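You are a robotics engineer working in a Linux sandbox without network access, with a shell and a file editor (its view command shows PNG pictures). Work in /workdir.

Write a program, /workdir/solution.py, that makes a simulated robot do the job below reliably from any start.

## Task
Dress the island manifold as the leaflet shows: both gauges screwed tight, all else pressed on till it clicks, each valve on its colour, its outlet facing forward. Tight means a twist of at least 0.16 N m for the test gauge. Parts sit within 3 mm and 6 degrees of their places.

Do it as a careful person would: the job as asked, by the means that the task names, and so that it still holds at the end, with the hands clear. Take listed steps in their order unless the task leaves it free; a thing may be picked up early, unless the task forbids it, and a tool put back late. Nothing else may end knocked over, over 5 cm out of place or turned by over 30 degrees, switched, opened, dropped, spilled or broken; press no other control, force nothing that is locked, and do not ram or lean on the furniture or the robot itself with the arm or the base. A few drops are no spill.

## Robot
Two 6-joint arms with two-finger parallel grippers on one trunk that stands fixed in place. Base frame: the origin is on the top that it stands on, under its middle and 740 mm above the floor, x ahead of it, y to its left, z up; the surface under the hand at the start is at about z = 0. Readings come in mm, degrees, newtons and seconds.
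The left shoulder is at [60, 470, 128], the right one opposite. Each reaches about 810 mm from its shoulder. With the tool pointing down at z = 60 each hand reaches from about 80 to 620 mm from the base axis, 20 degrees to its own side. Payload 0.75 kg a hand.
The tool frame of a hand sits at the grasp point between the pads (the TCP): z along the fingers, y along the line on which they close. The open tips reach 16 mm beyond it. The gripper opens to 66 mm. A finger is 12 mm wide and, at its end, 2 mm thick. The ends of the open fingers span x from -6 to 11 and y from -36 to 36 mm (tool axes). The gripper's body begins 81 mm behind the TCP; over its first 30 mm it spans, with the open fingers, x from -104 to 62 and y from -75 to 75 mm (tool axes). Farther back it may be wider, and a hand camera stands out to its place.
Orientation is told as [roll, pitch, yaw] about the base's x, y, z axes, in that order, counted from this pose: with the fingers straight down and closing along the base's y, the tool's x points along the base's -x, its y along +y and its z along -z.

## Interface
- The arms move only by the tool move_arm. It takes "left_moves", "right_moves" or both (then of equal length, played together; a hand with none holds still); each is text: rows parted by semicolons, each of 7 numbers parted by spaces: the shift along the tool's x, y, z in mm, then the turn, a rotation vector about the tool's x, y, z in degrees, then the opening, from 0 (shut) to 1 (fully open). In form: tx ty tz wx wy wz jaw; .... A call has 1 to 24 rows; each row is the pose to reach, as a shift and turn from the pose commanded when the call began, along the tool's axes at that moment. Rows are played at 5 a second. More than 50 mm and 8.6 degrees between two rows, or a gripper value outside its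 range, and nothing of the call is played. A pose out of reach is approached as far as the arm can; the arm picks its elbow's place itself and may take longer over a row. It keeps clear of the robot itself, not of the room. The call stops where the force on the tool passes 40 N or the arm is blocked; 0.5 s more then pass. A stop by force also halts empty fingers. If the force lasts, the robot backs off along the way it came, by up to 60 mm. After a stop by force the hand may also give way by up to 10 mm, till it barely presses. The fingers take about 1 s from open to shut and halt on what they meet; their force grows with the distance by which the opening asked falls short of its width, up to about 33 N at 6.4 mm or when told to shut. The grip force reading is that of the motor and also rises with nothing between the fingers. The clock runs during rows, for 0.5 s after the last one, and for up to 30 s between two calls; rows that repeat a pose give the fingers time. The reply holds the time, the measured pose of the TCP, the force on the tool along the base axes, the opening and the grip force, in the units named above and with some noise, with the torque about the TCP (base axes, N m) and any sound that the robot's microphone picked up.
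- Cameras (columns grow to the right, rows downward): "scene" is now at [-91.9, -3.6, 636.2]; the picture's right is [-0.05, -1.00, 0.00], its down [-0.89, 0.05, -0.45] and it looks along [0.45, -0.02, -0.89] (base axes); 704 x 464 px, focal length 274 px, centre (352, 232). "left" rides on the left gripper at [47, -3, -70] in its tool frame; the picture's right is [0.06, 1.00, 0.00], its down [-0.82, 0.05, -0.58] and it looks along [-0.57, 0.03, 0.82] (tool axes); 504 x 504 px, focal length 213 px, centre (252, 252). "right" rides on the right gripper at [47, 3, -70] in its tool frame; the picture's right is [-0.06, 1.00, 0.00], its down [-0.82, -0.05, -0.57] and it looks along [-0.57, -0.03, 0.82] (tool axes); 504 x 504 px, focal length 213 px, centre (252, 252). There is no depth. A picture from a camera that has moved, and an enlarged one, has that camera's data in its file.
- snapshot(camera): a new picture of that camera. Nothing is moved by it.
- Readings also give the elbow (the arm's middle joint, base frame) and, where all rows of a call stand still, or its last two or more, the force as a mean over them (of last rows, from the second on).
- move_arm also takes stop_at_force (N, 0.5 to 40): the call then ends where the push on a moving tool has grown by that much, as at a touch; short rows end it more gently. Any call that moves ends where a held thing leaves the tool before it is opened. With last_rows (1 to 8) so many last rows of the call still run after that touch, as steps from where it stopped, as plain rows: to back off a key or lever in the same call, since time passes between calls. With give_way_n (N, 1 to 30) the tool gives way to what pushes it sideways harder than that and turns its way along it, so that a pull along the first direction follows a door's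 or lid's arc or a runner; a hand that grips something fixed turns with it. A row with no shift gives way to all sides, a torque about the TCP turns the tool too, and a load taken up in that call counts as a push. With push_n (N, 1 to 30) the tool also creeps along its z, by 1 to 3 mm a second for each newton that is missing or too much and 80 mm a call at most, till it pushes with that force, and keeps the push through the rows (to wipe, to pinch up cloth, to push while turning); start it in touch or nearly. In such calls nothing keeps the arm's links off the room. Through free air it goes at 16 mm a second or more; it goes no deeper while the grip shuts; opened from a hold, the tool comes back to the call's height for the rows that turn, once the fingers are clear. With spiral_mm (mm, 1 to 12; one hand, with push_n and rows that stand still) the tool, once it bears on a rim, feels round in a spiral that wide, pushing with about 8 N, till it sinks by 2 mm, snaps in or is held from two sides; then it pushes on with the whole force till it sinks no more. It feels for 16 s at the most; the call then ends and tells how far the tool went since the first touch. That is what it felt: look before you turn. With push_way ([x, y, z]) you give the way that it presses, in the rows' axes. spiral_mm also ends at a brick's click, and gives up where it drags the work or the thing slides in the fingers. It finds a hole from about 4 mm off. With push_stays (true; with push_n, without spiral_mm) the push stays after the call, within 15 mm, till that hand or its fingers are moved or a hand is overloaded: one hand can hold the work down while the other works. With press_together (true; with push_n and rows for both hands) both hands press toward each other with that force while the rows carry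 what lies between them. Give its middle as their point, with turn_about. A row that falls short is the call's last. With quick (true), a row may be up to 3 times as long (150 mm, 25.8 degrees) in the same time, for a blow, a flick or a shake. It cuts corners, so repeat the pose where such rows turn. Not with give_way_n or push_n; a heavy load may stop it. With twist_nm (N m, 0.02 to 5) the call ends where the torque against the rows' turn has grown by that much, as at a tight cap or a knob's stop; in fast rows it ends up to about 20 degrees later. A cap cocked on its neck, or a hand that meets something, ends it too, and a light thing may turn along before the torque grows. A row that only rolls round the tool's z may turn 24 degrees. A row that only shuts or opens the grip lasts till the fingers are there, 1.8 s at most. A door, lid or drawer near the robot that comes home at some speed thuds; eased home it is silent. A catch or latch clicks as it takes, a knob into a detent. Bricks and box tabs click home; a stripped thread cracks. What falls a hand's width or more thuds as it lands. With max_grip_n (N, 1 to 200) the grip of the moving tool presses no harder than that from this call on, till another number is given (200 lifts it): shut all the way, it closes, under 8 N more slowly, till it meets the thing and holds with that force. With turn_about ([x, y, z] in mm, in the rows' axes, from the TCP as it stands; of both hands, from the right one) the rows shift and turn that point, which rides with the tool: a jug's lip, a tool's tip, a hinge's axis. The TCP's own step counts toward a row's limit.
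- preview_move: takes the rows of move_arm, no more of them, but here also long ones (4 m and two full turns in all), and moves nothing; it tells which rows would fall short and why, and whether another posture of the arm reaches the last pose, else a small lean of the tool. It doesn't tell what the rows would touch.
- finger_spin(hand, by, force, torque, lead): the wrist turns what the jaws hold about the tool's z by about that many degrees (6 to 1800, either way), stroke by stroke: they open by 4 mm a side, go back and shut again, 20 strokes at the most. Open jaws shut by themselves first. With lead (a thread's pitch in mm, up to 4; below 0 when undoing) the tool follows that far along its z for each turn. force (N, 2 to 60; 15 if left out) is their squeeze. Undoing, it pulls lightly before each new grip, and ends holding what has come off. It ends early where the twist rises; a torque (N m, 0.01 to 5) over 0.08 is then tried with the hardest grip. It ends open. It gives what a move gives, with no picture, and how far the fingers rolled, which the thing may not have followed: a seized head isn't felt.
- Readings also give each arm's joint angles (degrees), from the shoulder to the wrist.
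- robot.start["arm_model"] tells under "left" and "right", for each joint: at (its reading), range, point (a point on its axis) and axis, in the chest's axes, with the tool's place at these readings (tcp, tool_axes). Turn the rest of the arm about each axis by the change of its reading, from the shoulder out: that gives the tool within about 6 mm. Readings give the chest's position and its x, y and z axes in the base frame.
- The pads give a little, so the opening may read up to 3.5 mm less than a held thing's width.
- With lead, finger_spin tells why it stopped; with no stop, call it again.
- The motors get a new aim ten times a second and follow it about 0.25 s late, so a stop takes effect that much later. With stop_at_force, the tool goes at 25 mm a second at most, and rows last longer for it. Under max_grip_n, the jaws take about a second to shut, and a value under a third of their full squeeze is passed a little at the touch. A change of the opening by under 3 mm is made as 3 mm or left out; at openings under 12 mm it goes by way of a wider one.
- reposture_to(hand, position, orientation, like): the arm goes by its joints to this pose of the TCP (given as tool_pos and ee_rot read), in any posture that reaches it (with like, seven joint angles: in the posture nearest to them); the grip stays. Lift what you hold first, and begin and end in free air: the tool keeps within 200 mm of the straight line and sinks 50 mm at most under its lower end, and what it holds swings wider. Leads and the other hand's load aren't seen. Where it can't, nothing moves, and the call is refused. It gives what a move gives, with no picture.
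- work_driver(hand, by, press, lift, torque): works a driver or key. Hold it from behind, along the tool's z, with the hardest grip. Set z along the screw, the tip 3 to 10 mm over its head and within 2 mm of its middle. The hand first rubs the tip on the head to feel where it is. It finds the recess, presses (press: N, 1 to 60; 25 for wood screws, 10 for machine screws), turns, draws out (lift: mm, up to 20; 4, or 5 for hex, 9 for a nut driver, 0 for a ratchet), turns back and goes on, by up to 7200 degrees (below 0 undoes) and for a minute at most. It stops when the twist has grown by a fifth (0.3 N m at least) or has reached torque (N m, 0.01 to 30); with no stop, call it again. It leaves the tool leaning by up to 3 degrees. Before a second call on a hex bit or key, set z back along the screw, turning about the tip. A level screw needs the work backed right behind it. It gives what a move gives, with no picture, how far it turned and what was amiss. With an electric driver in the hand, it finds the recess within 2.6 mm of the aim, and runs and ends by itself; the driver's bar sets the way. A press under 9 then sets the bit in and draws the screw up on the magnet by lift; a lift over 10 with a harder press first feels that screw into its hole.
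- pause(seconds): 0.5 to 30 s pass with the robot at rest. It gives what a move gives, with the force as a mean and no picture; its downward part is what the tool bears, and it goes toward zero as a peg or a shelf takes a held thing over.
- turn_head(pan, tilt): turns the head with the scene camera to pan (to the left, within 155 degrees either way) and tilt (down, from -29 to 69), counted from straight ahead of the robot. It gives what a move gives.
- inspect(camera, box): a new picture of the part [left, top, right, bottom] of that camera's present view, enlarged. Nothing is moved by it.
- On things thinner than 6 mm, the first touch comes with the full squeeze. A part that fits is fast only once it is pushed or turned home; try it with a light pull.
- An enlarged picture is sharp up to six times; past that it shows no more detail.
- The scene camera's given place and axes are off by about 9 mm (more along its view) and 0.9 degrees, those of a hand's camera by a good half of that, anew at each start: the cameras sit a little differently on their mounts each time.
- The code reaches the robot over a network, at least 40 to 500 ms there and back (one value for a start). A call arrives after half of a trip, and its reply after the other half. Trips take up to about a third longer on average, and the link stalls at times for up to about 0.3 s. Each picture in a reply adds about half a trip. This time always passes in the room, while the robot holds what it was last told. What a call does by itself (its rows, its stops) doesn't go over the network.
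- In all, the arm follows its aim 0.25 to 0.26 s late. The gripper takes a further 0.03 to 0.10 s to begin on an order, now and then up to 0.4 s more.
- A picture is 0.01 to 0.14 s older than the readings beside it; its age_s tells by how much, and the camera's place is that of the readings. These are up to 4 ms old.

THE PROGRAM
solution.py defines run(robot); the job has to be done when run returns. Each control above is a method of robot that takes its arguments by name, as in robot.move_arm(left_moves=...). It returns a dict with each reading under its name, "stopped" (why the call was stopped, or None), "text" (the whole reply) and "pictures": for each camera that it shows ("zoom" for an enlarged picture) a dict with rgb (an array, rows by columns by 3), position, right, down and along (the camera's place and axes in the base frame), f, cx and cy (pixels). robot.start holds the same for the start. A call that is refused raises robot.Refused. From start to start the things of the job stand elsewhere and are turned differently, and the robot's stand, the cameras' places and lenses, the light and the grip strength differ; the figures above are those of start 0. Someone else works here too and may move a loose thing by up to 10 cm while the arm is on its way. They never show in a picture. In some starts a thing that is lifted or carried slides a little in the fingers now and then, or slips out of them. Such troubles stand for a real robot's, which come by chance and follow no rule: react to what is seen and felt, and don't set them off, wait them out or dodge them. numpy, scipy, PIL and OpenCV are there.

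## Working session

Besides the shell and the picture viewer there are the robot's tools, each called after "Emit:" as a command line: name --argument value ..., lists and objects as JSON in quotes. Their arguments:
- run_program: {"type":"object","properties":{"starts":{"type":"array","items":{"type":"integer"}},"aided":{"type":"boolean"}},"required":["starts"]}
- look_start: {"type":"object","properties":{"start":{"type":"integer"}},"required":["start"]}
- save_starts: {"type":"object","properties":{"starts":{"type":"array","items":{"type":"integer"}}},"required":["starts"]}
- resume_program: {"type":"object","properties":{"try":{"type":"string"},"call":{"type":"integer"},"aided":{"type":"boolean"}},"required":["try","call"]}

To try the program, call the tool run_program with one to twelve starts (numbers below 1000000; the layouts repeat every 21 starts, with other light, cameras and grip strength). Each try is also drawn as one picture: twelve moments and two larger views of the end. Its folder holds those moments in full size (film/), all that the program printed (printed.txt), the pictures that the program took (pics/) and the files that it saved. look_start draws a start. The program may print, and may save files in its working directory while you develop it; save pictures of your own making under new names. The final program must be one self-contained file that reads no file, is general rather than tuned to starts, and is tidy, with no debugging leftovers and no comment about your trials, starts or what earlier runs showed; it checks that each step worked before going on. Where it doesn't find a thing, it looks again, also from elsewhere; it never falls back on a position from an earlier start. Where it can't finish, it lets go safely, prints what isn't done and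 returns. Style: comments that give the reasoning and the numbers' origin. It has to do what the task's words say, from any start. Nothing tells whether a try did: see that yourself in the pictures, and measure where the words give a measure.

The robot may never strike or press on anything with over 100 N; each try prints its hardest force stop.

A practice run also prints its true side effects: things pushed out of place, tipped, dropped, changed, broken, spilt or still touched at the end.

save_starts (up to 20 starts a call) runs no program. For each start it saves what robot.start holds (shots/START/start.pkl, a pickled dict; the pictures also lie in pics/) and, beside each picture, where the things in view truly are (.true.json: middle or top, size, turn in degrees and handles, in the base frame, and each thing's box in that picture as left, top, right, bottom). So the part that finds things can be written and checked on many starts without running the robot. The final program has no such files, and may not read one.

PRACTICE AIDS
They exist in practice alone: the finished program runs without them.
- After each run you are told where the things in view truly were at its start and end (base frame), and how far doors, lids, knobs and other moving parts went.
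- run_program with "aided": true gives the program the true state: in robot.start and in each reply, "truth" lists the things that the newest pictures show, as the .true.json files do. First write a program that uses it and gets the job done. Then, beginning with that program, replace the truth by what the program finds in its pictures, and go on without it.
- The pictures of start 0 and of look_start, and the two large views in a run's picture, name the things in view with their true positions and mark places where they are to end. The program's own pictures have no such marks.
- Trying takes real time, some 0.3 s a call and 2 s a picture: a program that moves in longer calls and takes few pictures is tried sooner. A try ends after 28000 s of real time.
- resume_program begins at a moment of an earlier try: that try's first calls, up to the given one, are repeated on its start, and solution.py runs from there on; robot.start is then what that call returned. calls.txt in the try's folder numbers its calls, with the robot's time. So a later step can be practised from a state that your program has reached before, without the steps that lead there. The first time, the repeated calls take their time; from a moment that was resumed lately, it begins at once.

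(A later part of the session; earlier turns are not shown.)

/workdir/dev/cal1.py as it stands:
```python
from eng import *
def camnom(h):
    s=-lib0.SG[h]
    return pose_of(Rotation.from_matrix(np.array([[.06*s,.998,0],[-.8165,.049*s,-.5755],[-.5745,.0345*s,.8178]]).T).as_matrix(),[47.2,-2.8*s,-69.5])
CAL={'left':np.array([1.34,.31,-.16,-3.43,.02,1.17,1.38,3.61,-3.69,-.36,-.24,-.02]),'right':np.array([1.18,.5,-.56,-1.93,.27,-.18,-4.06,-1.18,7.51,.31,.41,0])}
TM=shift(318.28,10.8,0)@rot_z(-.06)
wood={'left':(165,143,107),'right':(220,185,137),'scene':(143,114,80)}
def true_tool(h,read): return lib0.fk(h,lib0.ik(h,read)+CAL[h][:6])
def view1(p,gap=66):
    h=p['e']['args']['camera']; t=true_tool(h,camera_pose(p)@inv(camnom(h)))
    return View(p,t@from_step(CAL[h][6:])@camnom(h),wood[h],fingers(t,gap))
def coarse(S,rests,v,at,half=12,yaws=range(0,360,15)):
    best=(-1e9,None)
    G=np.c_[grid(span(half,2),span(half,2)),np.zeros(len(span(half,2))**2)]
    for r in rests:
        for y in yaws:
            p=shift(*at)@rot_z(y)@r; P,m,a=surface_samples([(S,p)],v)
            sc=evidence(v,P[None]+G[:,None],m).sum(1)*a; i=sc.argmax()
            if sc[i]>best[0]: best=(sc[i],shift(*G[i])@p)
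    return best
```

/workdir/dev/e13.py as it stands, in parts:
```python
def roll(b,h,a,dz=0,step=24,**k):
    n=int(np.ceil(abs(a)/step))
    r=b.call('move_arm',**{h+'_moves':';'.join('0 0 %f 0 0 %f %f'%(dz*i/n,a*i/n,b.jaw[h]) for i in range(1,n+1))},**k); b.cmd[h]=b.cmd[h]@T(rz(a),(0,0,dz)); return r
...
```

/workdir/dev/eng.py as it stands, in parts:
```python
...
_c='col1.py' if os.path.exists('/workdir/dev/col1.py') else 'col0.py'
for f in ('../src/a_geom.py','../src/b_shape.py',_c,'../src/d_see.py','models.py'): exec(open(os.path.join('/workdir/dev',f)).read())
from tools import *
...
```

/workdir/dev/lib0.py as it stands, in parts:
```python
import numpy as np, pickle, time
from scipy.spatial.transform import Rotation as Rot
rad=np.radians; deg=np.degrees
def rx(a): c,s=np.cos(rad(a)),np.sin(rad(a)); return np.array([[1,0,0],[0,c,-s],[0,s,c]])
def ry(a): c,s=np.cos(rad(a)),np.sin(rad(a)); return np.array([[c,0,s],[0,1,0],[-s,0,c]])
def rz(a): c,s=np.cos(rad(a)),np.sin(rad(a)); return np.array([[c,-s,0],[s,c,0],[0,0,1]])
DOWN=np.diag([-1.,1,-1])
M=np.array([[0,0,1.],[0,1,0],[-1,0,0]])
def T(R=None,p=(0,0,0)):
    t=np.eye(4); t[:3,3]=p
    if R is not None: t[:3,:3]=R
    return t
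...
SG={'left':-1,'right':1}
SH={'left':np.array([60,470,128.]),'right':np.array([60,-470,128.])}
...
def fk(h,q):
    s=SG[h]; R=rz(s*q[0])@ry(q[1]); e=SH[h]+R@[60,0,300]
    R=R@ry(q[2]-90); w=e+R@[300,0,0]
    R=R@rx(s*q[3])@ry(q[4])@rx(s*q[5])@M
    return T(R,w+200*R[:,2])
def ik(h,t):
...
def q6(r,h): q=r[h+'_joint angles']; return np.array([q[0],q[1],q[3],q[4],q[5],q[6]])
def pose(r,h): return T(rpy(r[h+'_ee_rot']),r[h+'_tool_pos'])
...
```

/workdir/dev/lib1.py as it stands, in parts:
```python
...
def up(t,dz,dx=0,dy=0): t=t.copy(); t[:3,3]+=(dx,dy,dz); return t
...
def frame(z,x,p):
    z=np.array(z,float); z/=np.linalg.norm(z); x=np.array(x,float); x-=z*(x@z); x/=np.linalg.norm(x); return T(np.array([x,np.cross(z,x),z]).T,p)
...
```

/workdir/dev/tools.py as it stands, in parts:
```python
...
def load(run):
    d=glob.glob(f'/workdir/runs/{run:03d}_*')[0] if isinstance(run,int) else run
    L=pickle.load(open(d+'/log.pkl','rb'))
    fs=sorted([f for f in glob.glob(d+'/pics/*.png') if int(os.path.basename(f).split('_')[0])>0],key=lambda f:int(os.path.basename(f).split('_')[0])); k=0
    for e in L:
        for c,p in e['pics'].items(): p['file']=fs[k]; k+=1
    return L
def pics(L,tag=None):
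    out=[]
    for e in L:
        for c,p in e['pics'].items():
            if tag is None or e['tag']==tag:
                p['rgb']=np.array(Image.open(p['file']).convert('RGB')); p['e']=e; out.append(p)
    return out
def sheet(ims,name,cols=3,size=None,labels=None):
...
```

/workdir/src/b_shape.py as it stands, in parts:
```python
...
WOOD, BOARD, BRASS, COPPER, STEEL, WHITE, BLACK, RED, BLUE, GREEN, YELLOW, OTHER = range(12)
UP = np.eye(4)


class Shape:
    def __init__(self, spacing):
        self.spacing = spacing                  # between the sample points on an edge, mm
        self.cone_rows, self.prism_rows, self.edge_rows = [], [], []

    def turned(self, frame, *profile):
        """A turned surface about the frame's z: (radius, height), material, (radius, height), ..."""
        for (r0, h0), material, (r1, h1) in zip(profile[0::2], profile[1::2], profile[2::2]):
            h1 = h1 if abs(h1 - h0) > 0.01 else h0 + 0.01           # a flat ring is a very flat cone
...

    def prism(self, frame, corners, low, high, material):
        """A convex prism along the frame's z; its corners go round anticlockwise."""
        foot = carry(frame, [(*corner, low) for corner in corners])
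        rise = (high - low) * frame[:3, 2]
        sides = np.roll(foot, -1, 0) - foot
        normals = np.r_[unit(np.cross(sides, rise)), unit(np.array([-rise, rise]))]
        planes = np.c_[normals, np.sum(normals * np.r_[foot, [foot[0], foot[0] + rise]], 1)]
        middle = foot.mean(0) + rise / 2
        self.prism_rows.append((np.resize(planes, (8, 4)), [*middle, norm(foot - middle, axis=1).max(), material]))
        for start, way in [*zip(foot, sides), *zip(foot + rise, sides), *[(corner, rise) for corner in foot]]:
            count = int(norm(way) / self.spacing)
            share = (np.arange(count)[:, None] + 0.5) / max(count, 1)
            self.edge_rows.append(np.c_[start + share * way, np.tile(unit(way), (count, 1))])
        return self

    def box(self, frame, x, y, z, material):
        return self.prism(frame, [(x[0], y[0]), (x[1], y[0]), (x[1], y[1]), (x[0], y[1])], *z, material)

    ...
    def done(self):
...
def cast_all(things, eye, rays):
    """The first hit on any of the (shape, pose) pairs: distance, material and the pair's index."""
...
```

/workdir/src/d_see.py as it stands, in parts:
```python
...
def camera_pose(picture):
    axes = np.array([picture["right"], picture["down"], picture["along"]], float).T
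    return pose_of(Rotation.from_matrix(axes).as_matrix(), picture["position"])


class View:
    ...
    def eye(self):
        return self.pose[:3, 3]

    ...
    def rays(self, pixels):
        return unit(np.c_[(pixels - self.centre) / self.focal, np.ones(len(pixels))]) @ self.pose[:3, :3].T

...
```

```bash
cd /workdir/dev
cat > t11.py <<'E'
from tools import *
from lib0 import *
np.set_printoptions(suppress=True,precision=3,linewidth=150)
w=0
for i in range(20):
    s=pickle.load(open(f'../shots/{i}/start.pkl','rb'))
    for h in SG:
        w=max(w,np.abs(ik(h,pose(s,h))-q6(s,h)).max())
    print(i,s['left_tool_pos'],s['right_tool_pos'],s['left_ee_rot'],s['right_ee_rot'],s['head pan, tilt'],s['arm_model']['left']['point'][1])
print(w)
def lever(h,q):
    def pts(q):
        t=fk(h,q); s=SG[h]; R=rz(s*q[0])@ry(q[1]); e=SH[h]+R@[60,0,300]
        return np.array([e[2],(t@[0,0,-200,1])[2],(t@[0,0,-100,1])[2],t[2,0]*100])
    return np.array([(pts(q+e*1e-3)-pts(q))/rad(1e-3)/1000 for e in np.eye(6)])
for h in SG:
  rows=[]
  for run in (3,4,5,6,7,12):
    try: L=load(run)
    except: continue
    prev=None
    for e in L:
        if e['name'] in('move_arm','reposture_to') and (h+'_moves' in e['args'] or e['args'].get('hand')==h) and not e['stopped'] and 'reach' not in e['text']:
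            q=ik(h,pose(e,h))
            if e['name']=='move_arm' and prev is not None and abs(e[h+'_force'][2])<9 and q is not None:
                c=ik(h,e['cmd'][h])
                if c is not None and np.abs(c-q).max()<3: rows.append((c-q,q-prev,lever(h,q)))
            prev=q
  lag,dq,G=map(np.array,zip(*rows)); print(h,len(lag))
  for j in range(6):
    k=np.abs(dq[:,j])>.3
    if k.sum()<8: continue
    cols={0:[],1:[0,1,2],2:[1,2],3:[2,3],4:[2,3],5:[3]}[j]
    A=np.c_[np.sign(dq[k,j]),G[k][:,j,cols]]; x=np.linalg.lstsq(A,lag[k,j],rcond=1e-3)[0]; print(j,k.sum(),x,'rms %.2f'%np.std(A@x-lag[k,j]))
E
python t11.py
```

```text
0 [344.9, 288.6, 249.9] [345.2, -73.5, 247.5] [0.5, 0.7, -0.1] [-0.9, 0.6, 0.3] [-3.0, 63.5] [60.0, 470.0, 0.0]
1 [368.6, 355.7, 250.0] [300.6, -469.9, 325.1] [0.4, 0.8, -0.1] [0.0, 0.7, -0.1] [-6.4, 59.1] [60.0, 470.0, 0.0]
2 [324.9, 263.0, 250.3] [286.9, -32.5, 247.8] [0.5, 0.5, -0.1] [-0.8, 0.5, 0.3] [0.5, 61.8] [60.0, 470.0, 0.0]
3 [258.9, 328.9, 345.0] [300.7, -470.2, 325.2] [0.4, 0.5, -0.1] [-0.2, 0.6, 0.2] [-1.2, 54.1] [60.0, 470.0, 0.0]
4 [371.3, 390.3, 289.1] [300.8, -469.8, 325.3] [0.2, 0.7, 0.0] [0.0, 0.7, 0.2] [2.9, 59.6] [60.0, 470.0, 0.0]
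5 [410.4, 384.2, 249.5] [287.7, -23.2, 247.7] [0.3, 0.8, -0.1] [-0.8, 0.4, 0.3] [-0.2, 66.0] [60.0, 470.0, 0.0]
6 [414.1, 349.1, 249.6] [282.1, -59.7, 271.4] [0.4, 0.8, 0.0] [-0.9, 0.5, 0.3] [-4.0, 53.3] [60.0, 470.0, 0.0]
7 [361.2, 357.0, 275.8] [347.1, -66.1, 247.9] [0.3, 0.7, -0.1] [-0.8, 0.6, 0.2] [-1.8, 60.1] [60.0, 470.0, 0.0]
8 [365.2, 324.4, 273.3] [300.8, -470.1, 325.3] [0.3, 0.7, -0.1] [-0.1, 0.6, -0.1] [-4.3, 58.2] [60.0, 470.0, 0.0]
9 [347.6, 385.3, 313.4] [288.2, -23.5, 247.8] [0.3, 0.7, 0.0] [-0.9, 0.5, 0.1] [-0.5, 59.8] [60.0, 470.0, 0.0]
10 [307.1, 174.5, 249.3] [338.7, -100.7, 248.3] [0.6, 0.5, -0.1] [-0.7, 0.5, 0.4] [-10.1, 63.0] [60.0, 470.0, 0.0]
11 [323.1, 335.0, 290.6] [300.5, -470.1, 325.0] [0.3, 0.5, 0.0] [-0.1, 0.7, 0.2] [6.8, 58.9] [60.0, 470.0, 0.0]
12 [295.6, 296.4, 353.4] [300.8, -470.3, 325.1] [0.5, 0.6, -0.1] [-0.2, 0.6, 0.2] [-0.5, 62.1] [60.0, 470.0, 0.0]
13 [398.6, 299.9, 249.7] [300.8, -470.3, 325.4] [0.3, 0.7, -0.2] [-0.1, 0.6, -0.1] [1.5, 55.4] [60.0, 470.0, 0.0]
14 [349.6, 386.7, 313.8] [300.6, -470.3, 325.4] [0.3, 0.6, -0.1] [-0.2, 0.6, 0.1] [11.7, 55.0] [60.0, 470.0, 0.0]
15 [330.1, 471.0, 329.8] [300.5, -470.2, 325.5] [-0.1, 0.6, 0.0] [-0.1, 0.6, 0.0] [2.0, 58.1] [60.0, 470.0, 0.0]
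16 [311.7, 279.7, 336.3] [300.6, -470.3, 324.9] [0.4, 0.5, -0.1] [0.1, 0.6, 0.0] [-6.5, 67.8] [60.0, 470.0, 0.0]
17 [329.0, 257.9, 249.8] [287.1, -28.9, 247.4] [0.6, 0.6, -0.2] [-0.9, 0.5, 0.2] [-3.6, 59.8] [60.0, 470.0, 0.0]
18 [297.8, 189.6, 249.7] [283.5, -55.6, 288.2] [0.5, 0.5, -0.2] [-0.8, 0.5, 0.3] [-8.2, 55.8] [60.0, 470.0, 0.0]
19 [332.5, 368.9, 281.6] [300.7, -469.4, 325.5] [0.1, 0.7, -0.1] [0.0, 0.6, 0.1] [0.3, 61.4] [60.0, 470.0, 0.0]
0.2456091493703454
left 65
0 10 [0.1] rms 0.19
1 37 [ 0.547  1.469 -2.18   3.882] rms 0.23
2 51 [0.454 1.778 0.048] rms 0.15
3 28 [ 0.102  5.491 -1.777] rms 0.16
4 49 [0.252 2.754 0.326] rms 0.19
5 37 [ 0.1   -2.045] rms 0.27
right 105
0 22 [0.019] rms 0.15
1 58 [ 0.571  2.199 -1.257  2.724] rms 0.24
2 73 [ 0.48  -0.098  1.848] rms 0.21
3 45 [0.092 6.38  0.02 ] rms 0.15
4 72 [ 0.248 -0.094 -0.193] rms 0.23
5 73 [ 0.16  -0.929] rms 0.25
```

```bash
cd /workdir; cat > src/a_geom.py <<'E'
import itertools

import cv2
import numpy as np
from scipy.optimize import least_squares
from scipy.spatial.transform import Rotation


class Trouble(Exception):
    """A step did not work out; the job makes the arms safe, looks again and tries anew."""


# --------------------------------------------------------------------------------------------------
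# Poses: 4 x 4 matrices, or stacks of them. Lengths are in mm, angles in degrees, forces in N.
# --------------------------------------------------------------------------------------------------

X, Y, Z = np.eye(3)
SAME = np.eye(4)
inv, norm = np.linalg.inv, np.linalg.norm


def shift(x=0.0, y=0.0, z=0.0):
    pose = np.zeros(np.broadcast(x, y, z).shape + (4, 4)) + SAME
    pose[..., 0, 3], pose[..., 1, 3], pose[..., 2, 3] = x, y, z
    return pose


def axis_turn(axis, angle):
    i, j = (axis + 1) % 3, (axis + 2) % 3
    pose = np.zeros(np.shape(angle) + (4, 4)) + SAME
    pose[..., i, i] = pose[..., j, j] = np.cos(np.radians(angle))
    pose[..., j, i] = np.sin(np.radians(angle))
    pose[..., i, j] = -pose[..., j, i]
    return pose


def rot_x(angle):
    return axis_turn(0, angle)


def rot_y(angle):
    return axis_turn(1, angle)


def rot_z(angle):
    return axis_turn(2, angle)


def from_step(step):
    """The pose of a step: a shift and a rotation vector, as in a row of move_arm."""
    step = np.asarray(step, float)
    pose = shift(*step.T[:3])
    pose[..., :3, :3] = Rotation.from_rotvec(step[..., 3:], degrees=True).as_matrix()
    return pose


def to_step(pose):
    return np.concatenate([pose[..., :3, 3], Rotation.from_matrix(pose[..., :3, :3]).as_rotvec(degrees=True)], -1)


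def carry(pose, points):
    points = np.asarray(points, float)
    return points @ np.swapaxes(pose[..., :3, :3], -1, -2) + (pose[..., None, :3, 3] if points.ndim > 1 else pose[..., :3, 3])


def unit(vector):
    return vector / np.maximum(norm(vector, axis=-1, keepdims=True), 1e-9)


def angle_between(a, b):
    return np.degrees(np.arccos(np.clip(np.sum(unit(a) * unit(b), -1), -1, 1)))


def bearing(x, y):
    return np.degrees(np.arctan2(y, x))


def wrap(angle):
    return (angle + 180) % 360 - 180


def grid(*ranges):
    return np.array(list(itertools.product(*ranges)), float)


def span(half, step):
    return np.arange(-round(half / step), round(half / step) + 1) * step


E
python - <<'E'
s=open('src/b_shape.py').read()
s=s.replace("UP = np.eye(4)\n","")
a=s.index("    def prism("); b=s.index("    def box(")
s=s[:a]+'''    def prism(self, frame, corners, low, high, material, top_corners=None):
        """A convex prism along the frame's z, tapered if top_corners differ; corners go round anticlockwise."""
        foot = carry(frame, [(*corner, low) for corner in corners])
        top = carry(frame, [(*corner, high) for corner in top_corners or corners])
        sides, rise = np.roll(foot, -1, 0) - foot, top - foot
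        normals = np.r_[unit(np.cross(sides, rise)), [-frame[:3, 2], frame[:3, 2]]]
        planes = np.c_[normals, np.sum(normals * np.r_[foot, [foot[0], top[0]]], 1)]
        middle = (foot + top).mean(0) / 2
        self.prism_rows.append((np.resize(planes, (8, 4)), [*middle, norm(np.r_[foot, top] - middle, axis=1).max(), material]))
        for start, way in [*zip(foot, sides), *zip(top, np.roll(top, -1, 0) - top), *zip(foot, rise)]:
            count = int(norm(way) / self.spacing)
            share = (np.arange(count)[:, None] + 0.5) / max(count, 1)
            self.edge_rows.append(np.c_[start + share * way, np.tile(unit(way), (count, 1))])
        return self

'''+s[b:]
s=s.replace("return self.prism(frame, [(x[0], y[0]), (x[1], y[0]), (x[1], y[1]), (x[0], y[1])], *z, material)","return self.prism(frame, rectangle(x, y), *z, material)")
s=s.replace("class Shape:","def rectangle(x, y):\n    return [(x[0], y[0]), (x[1], y[0]), (x[1], y[1]), (x[0], y[1])]\n\n\nclass Shape:")
open('src/b_shape.py','w').write(s)
s=open('src/d_see.py').read()
s=s.replace('''    axes = np.array([picture["right"], picture["down"], picture["along"]], float).T
    return pose_of(Rotation.from_matrix(axes).as_matrix(), picture["position"])''','''    axes = np.array([picture["right"], picture["down"], picture["along"]], float).T
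    return from_step([*picture["position"], *Rotation.from_matrix(axes).as_rotvec(degrees=True)])''')
open('src/d_see.py','w').write(s)
s=open('dev/eng.py').read()
s=s.replace("for f in ('../src/a_geom.py'","import numpy as np\nUP=np.eye(4)\ndef pose_of(R=None,p=(0,0,0)):\n    t=np.eye(4); t[:3,3]=p\n    if R is not None: t[:3,:3]=R\n    return t\nfor f in ('../src/a_geom.py'")
open('dev/eng.py','w').write(s)
E
cat > src/e_body.py <<'E'
# --------------------------------------------------------------------------------------------------
# The robot's body: kinematics, and the room that it takes up.
# --------------------------------------------------------------------------------------------------

# Six joints with a ball wrist. The link lengths are those of robot.start["arm_model"].
SHOULDERS = {"left": (60, 470, 128), "right": (60, -470, 128)}
UPPER_ARM, FOREARM, HAND = (60, 0, 300), 300, 200
FULL_GAP = 66
# The range that plans may use: inside the joints' own, short of a straight elbow (11) and a straight wrist (0).
JOINT_LOW, JOINT_HIGH = np.array([-150, -70, 30, -110, 14, -168]), np.array([150, 66, 168, 110, 120, 168])


def arm_links(shoulder, joints):
    """The frames of upper arm, forearm and tool."""
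    q = np.moveaxis(joints, -1, 0)
    upper = shoulder @ rot_z(q[0]) @ rot_y(q[1])
    fore = upper @ shift(*UPPER_ARM) @ rot_y(q[2] - 90)
    return upper, fore, fore @ shift(FOREARM) @ rot_x(q[3]) @ rot_y(q[4]) @ rot_x(q[5]) @ rot_y(90) @ shift(z=HAND)


def arm_joints(shoulder, tool):
    """The joint angles for a tool pose, elbow up and wrist bent down; NaN out of reach."""
    wrist = inv(shoulder) @ tool @ shift(z=-HAND) @ rot_y(-90)
    x, y, z = np.moveaxis(wrist[..., :3, 3], -1, 0)
    upper, crook, far = norm(UPPER_ARM), bearing(UPPER_ARM[2], UPPER_ARM[0]), norm(wrist[..., :3, 3], axis=-1)
    with np.errstate(invalid="ignore"):
        at_shoulder = np.degrees(np.arccos((upper ** 2 + far ** 2 - FOREARM ** 2) / (2 * upper * far)))
        at_elbow = np.degrees(np.arccos((upper ** 2 + FOREARM ** 2 - far ** 2) / (2 * upper * FOREARM)))
    swing, lean, bend = bearing(x, y), 90 - crook - at_shoulder - bearing(np.hypot(x, y), z), 180 + crook - at_elbow
    rest = rot_y(90 - lean - bend) @ rot_z(-swing) @ wrist
    return np.stack([swing, lean, bend, bearing(-rest[..., 2, 0], rest[..., 1, 0]), angle_between(rest[..., :3, 0], X),
                     bearing(rest[..., 0, 2], rest[..., 0, 1])], -1)


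def joint_room(joints):
    """How far the nearest joint is inside its range; below 0 outside of it or out of reach."""
    return np.nan_to_num(np.minimum(joints - JOINT_LOW, JOINT_HIGH - joints).min(-1), nan=-90)


# The gripper in tool axes, measured from pictures. A finger: z, x from, x to, thickness.
FINGER = np.array([(-56, -28, 28, 26), (-12, -8, 17, 12), (16, -1, 7, 2)])
# Its boxes, each x, y and z from and to: slides, rail, hand camera, motor, second camera, its arm, wrist.
GRIPPER_BOXES = [((-26, 26), (-66, 66), (-76, -56)), ((-36, 38), (-76, 76), (-97, -74)), ((38, 62), (-12, 12), (-92, -68)),
                 ((-44, 14), (-30, 30), (-135, -97)), ((-112, -60), (-26, 26), (-135, -96)),
                 ((-60, -40), (-15, 15), (-135, -115)), ((-30, 30), (-30, 30), (-235, -135))]


def finger_shape(side):
    shape = Shape(10)
    for (z0, *back), (z1, *front) in zip(FINGER, FINGER[1:]):
        low, high = (rectangle((x0, x1), sorted((0, side * thick))) for x0, x1, thick in (back, front))
        shape.prism(SAME, low, z0, z1, OTHER, high)
    return shape.done()


def boxes_shape(*boxes):
    shape = Shape(20)
    for box in boxes:
        shape.box(SAME, *box, OTHER)
    return shape.done()


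FINGER_SHAPES = {side: finger_shape(side) for side in (-1, 1)}
LINK_SHAPES = (boxes_shape(((-32, 32), (-50, 50), (0, 330)), ((0, 90), (-50, 50), (270, 330))),
               boxes_shape(((0, 330), (-45, 45), (-35, 35))), boxes_shape(*GRIPPER_BOXES))


def box_balls(box, pitch):
    """Balls (x, y, z, radius) that fill a box out to its edges."""
    radius = min(high - low for low, high in box) / 2
    middles = grid(*[np.linspace(low + radius, high - radius, int(np.ceil((high - low - 2 * radius) / pitch)) + 1)
                     for low, high in box])
    return np.c_[middles, np.full(len(middles), 1.3 * radius)]


# The arm's links and the gripper's body keep 6 mm more distance than the fingers, whose place is known best.
SPARE = [0, 0, 0, 6]
FOREARM_BALLS = np.array([(x, 0, 0, 42) for x in range(0, 301, 60)]) + SPARE
UPPER_ARM_BALLS = np.array([(0, 0, z, 42) for z in range(50, 301, 50)])
GRIPPER_BALLS = np.concatenate([box_balls(box, 30) for box in GRIPPER_BOXES[1:]]) + SPARE
FINGER_POINTS = np.array([(x, y, z, 0) for z in (16, 11, 5, -3, -12, -23, -34, -45, -56, -66)
                          for x in np.linspace(*(np.interp(z, FINGER[:, 0], FINGER[:, i]) for i in (1, 2)), 3)
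                          for y in (0, np.interp(z, FINGER[:, 0], FINGER[:, 3]) + 7 * (z < -50))])


def gripper_balls(gap):
    finger = FINGER_POINTS + (0, gap / 2, 0, 0)
    return np.r_[finger, finger * (1, -1, 1, 1), GRIPPER_BALLS]


def carry_balls(pose, balls):
    middles = carry(pose, balls[:, :3])
    return np.concatenate([middles, np.broadcast_to(balls[:, 3:], middles.shape[:-1] + (1,))], -1)


class Solid:
    """An obstacle: a box from z = low to high whose upright edges are rounded; with no width, a cylinder."""

    def __init__(self, pose, low, high, radius=0.0, half_x=0.0, half_y=0.0):
        self.pose, self.radius = pose @ shift(z=(low + high) / 2), radius
        self.half = np.array([half_x, half_y, (high - low) / 2])
        self.bounds = np.abs(self.pose[:3, :3]) @ (self.half + (radius, radius, 0))

    def moved(self, pose):
        return Solid(pose @ self.pose, -self.half[2], self.half[2], self.radius, *self.half[:2])

    def distance(self, points):
        x, y, z = np.moveaxis(np.abs((points - self.pose[:3, 3]) @ self.pose[:3, :3]) - self.half, -1, 0)
        side = np.hypot(np.maximum(x, 0), np.maximum(y, 0)) + np.minimum(np.maximum(x, y), 0) - self.radius
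        return np.hypot(np.maximum(side, 0), np.maximum(z, 0)) + np.minimum(np.maximum(side, z), 0)


def box_solid(pose, x, y, z):
    return Solid(pose @ shift(np.mean(x), np.mean(y)), *z, 0, np.ptp(x) / 2, np.ptp(y) / 2)


def clearance(balls, solids, enough=30.0):
    """For each set of balls (sets by balls by 4), its least distance from the solids, up to enough."""
    least = np.full(len(balls), enough)
    low, high = (balls[..., :3] - balls[..., 3:]).min(1) - enough, (balls[..., :3] + balls[..., 3:]).max(1) + enough
    for solid in solids:
        middle = solid.pose[:3, 3]
        near = np.all((low < middle + solid.bounds) & (high > middle - solid.bounds), 1)
        if near.any():
            least[near] = np.minimum(least[near], (solid.distance(balls[near, :, :3]) - balls[near, :, 3]).min(1))
    return least


E
cd dev; cat > t12.py <<'E'
from eng import *
exec(open('../src/e_body.py').read())
rng=np.random.default_rng(0)
q=rng.uniform(JOINT_LOW,JOINT_HIGH,(1000,6)); sh=shift(*SHOULDERS['right'])
t=arm_links(sh,q)[2]; q2=arm_joints(sh,t); print(np.mean(np.abs(q2-q).max(1)<1e-6), np.abs(t[0]-lib0.fk('right',q[0])).max(), len(gripper_balls(30)))
from cal1 import *
L=load(12); ims=[]
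for tag in ('v_pre','v_over','w_over','gauge_held','valve_pre'):
    p=[p for p in pics(L,tag) if p['e']['args']['camera']!='scene'][0]; h=p['e']['args']['camera']; gap=p['e']['state'][h+'_finger_gap']; v=view1(p); t=v.screens[0][1]
    th=[(FINGER_SHAPES[s],t@shift(y=s*gap/2)) for s in (-1,1)]+[(LINK_SHAPES[2],t)]
    px=grid(range(504),range(504))[:,::-1]; d,m,o=cast_all(th,v.eye,v.rays(px)); k=np.isfinite(d).reshape(504,504)
    im=p['rgb'].copy(); im[k&~cv2.erode(k.astype(np.uint8),np.ones((3,3))).astype(bool)]=(0,255,0); ims.append(im)
sheet(ims,'a',cols=3)
E
python t12.py
```

```text
0.873 5.551115123125783e-17 152
```

View /workdir/pics/a.png

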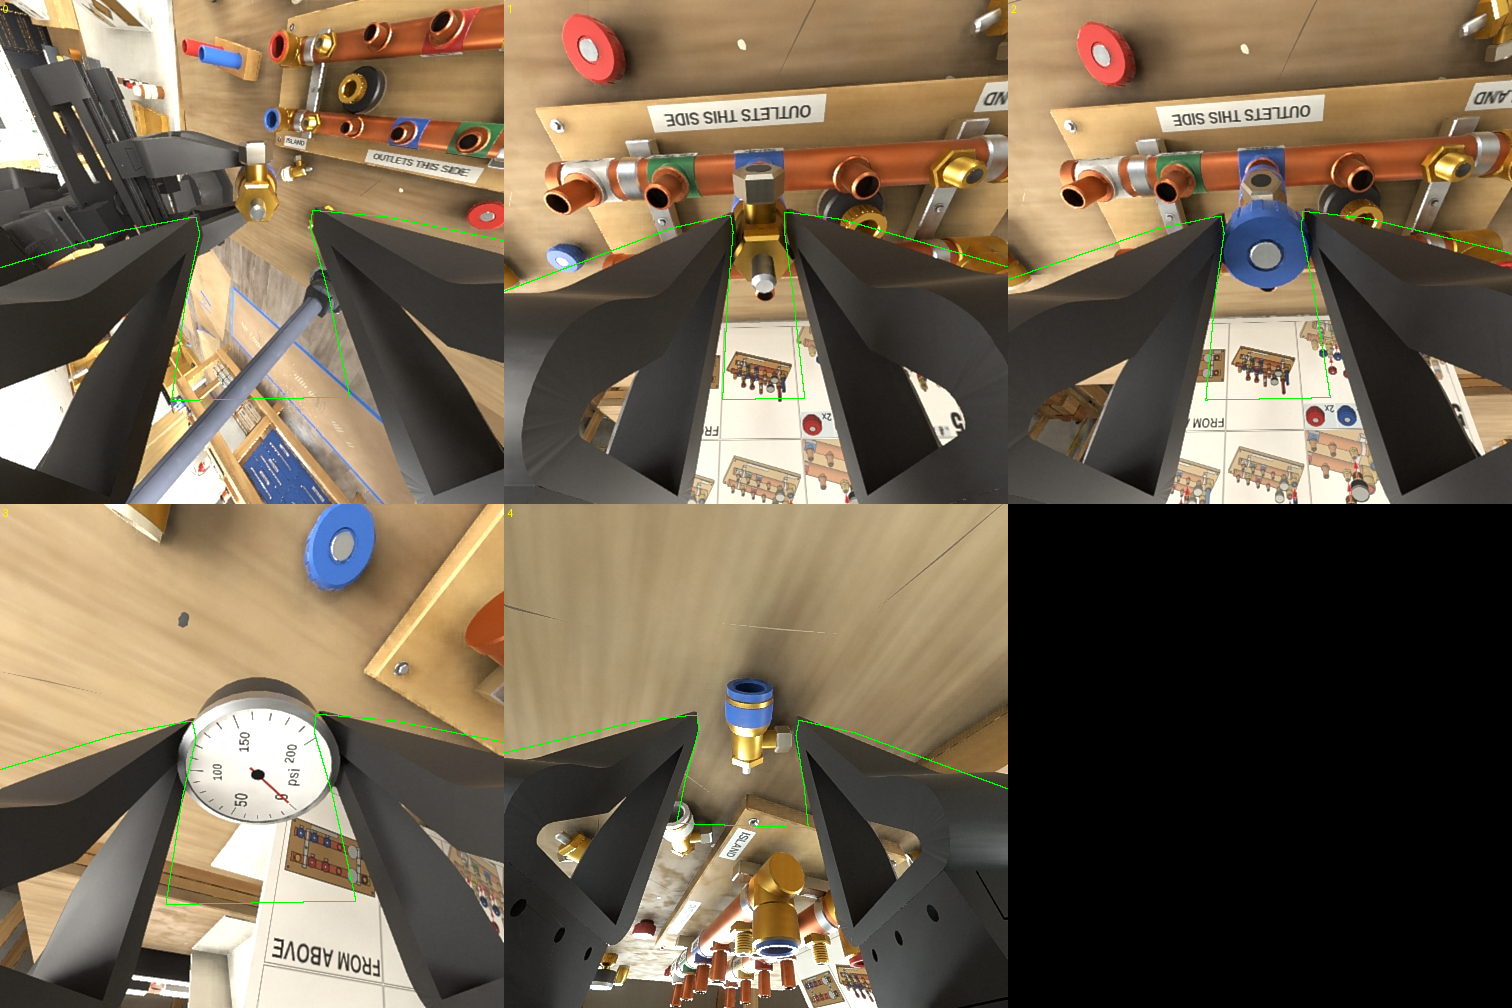

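```bash
cd /workdir; ls; ls src dev runs | head -100
```

```text
dev
pics
runs
shots
solution.py
src
start0
dev:
ba0.py
cal1.py
col0.py
e1.py
e10.py
e11.py
e12.py
e13.py
e2.py
e3.py
e4.py
e5.py
e6.py
e7.py
e8.py
e9.py
eng.py
lib0.py
lib1.py
man1.pkl
man2.pkl
man3.pkl
mk.py
models.py
t1.py
t10.py
t11.py
t12.py
t2.py
t3.py
t4.py
t5.py
t6.py
t7.py
t8.py
t9.py
tools.py

runs:
002_start1
003_start1
004_start1
005_start1
006_start1
007_start1
008_start1
009_start1
010_start1
011_start1
012_start1
013_start1
014_start1
015_start1
016_start1
017_start1
018_start1

src:
a_geom.py
b_shape.py
d_see.py
e_body.py
```

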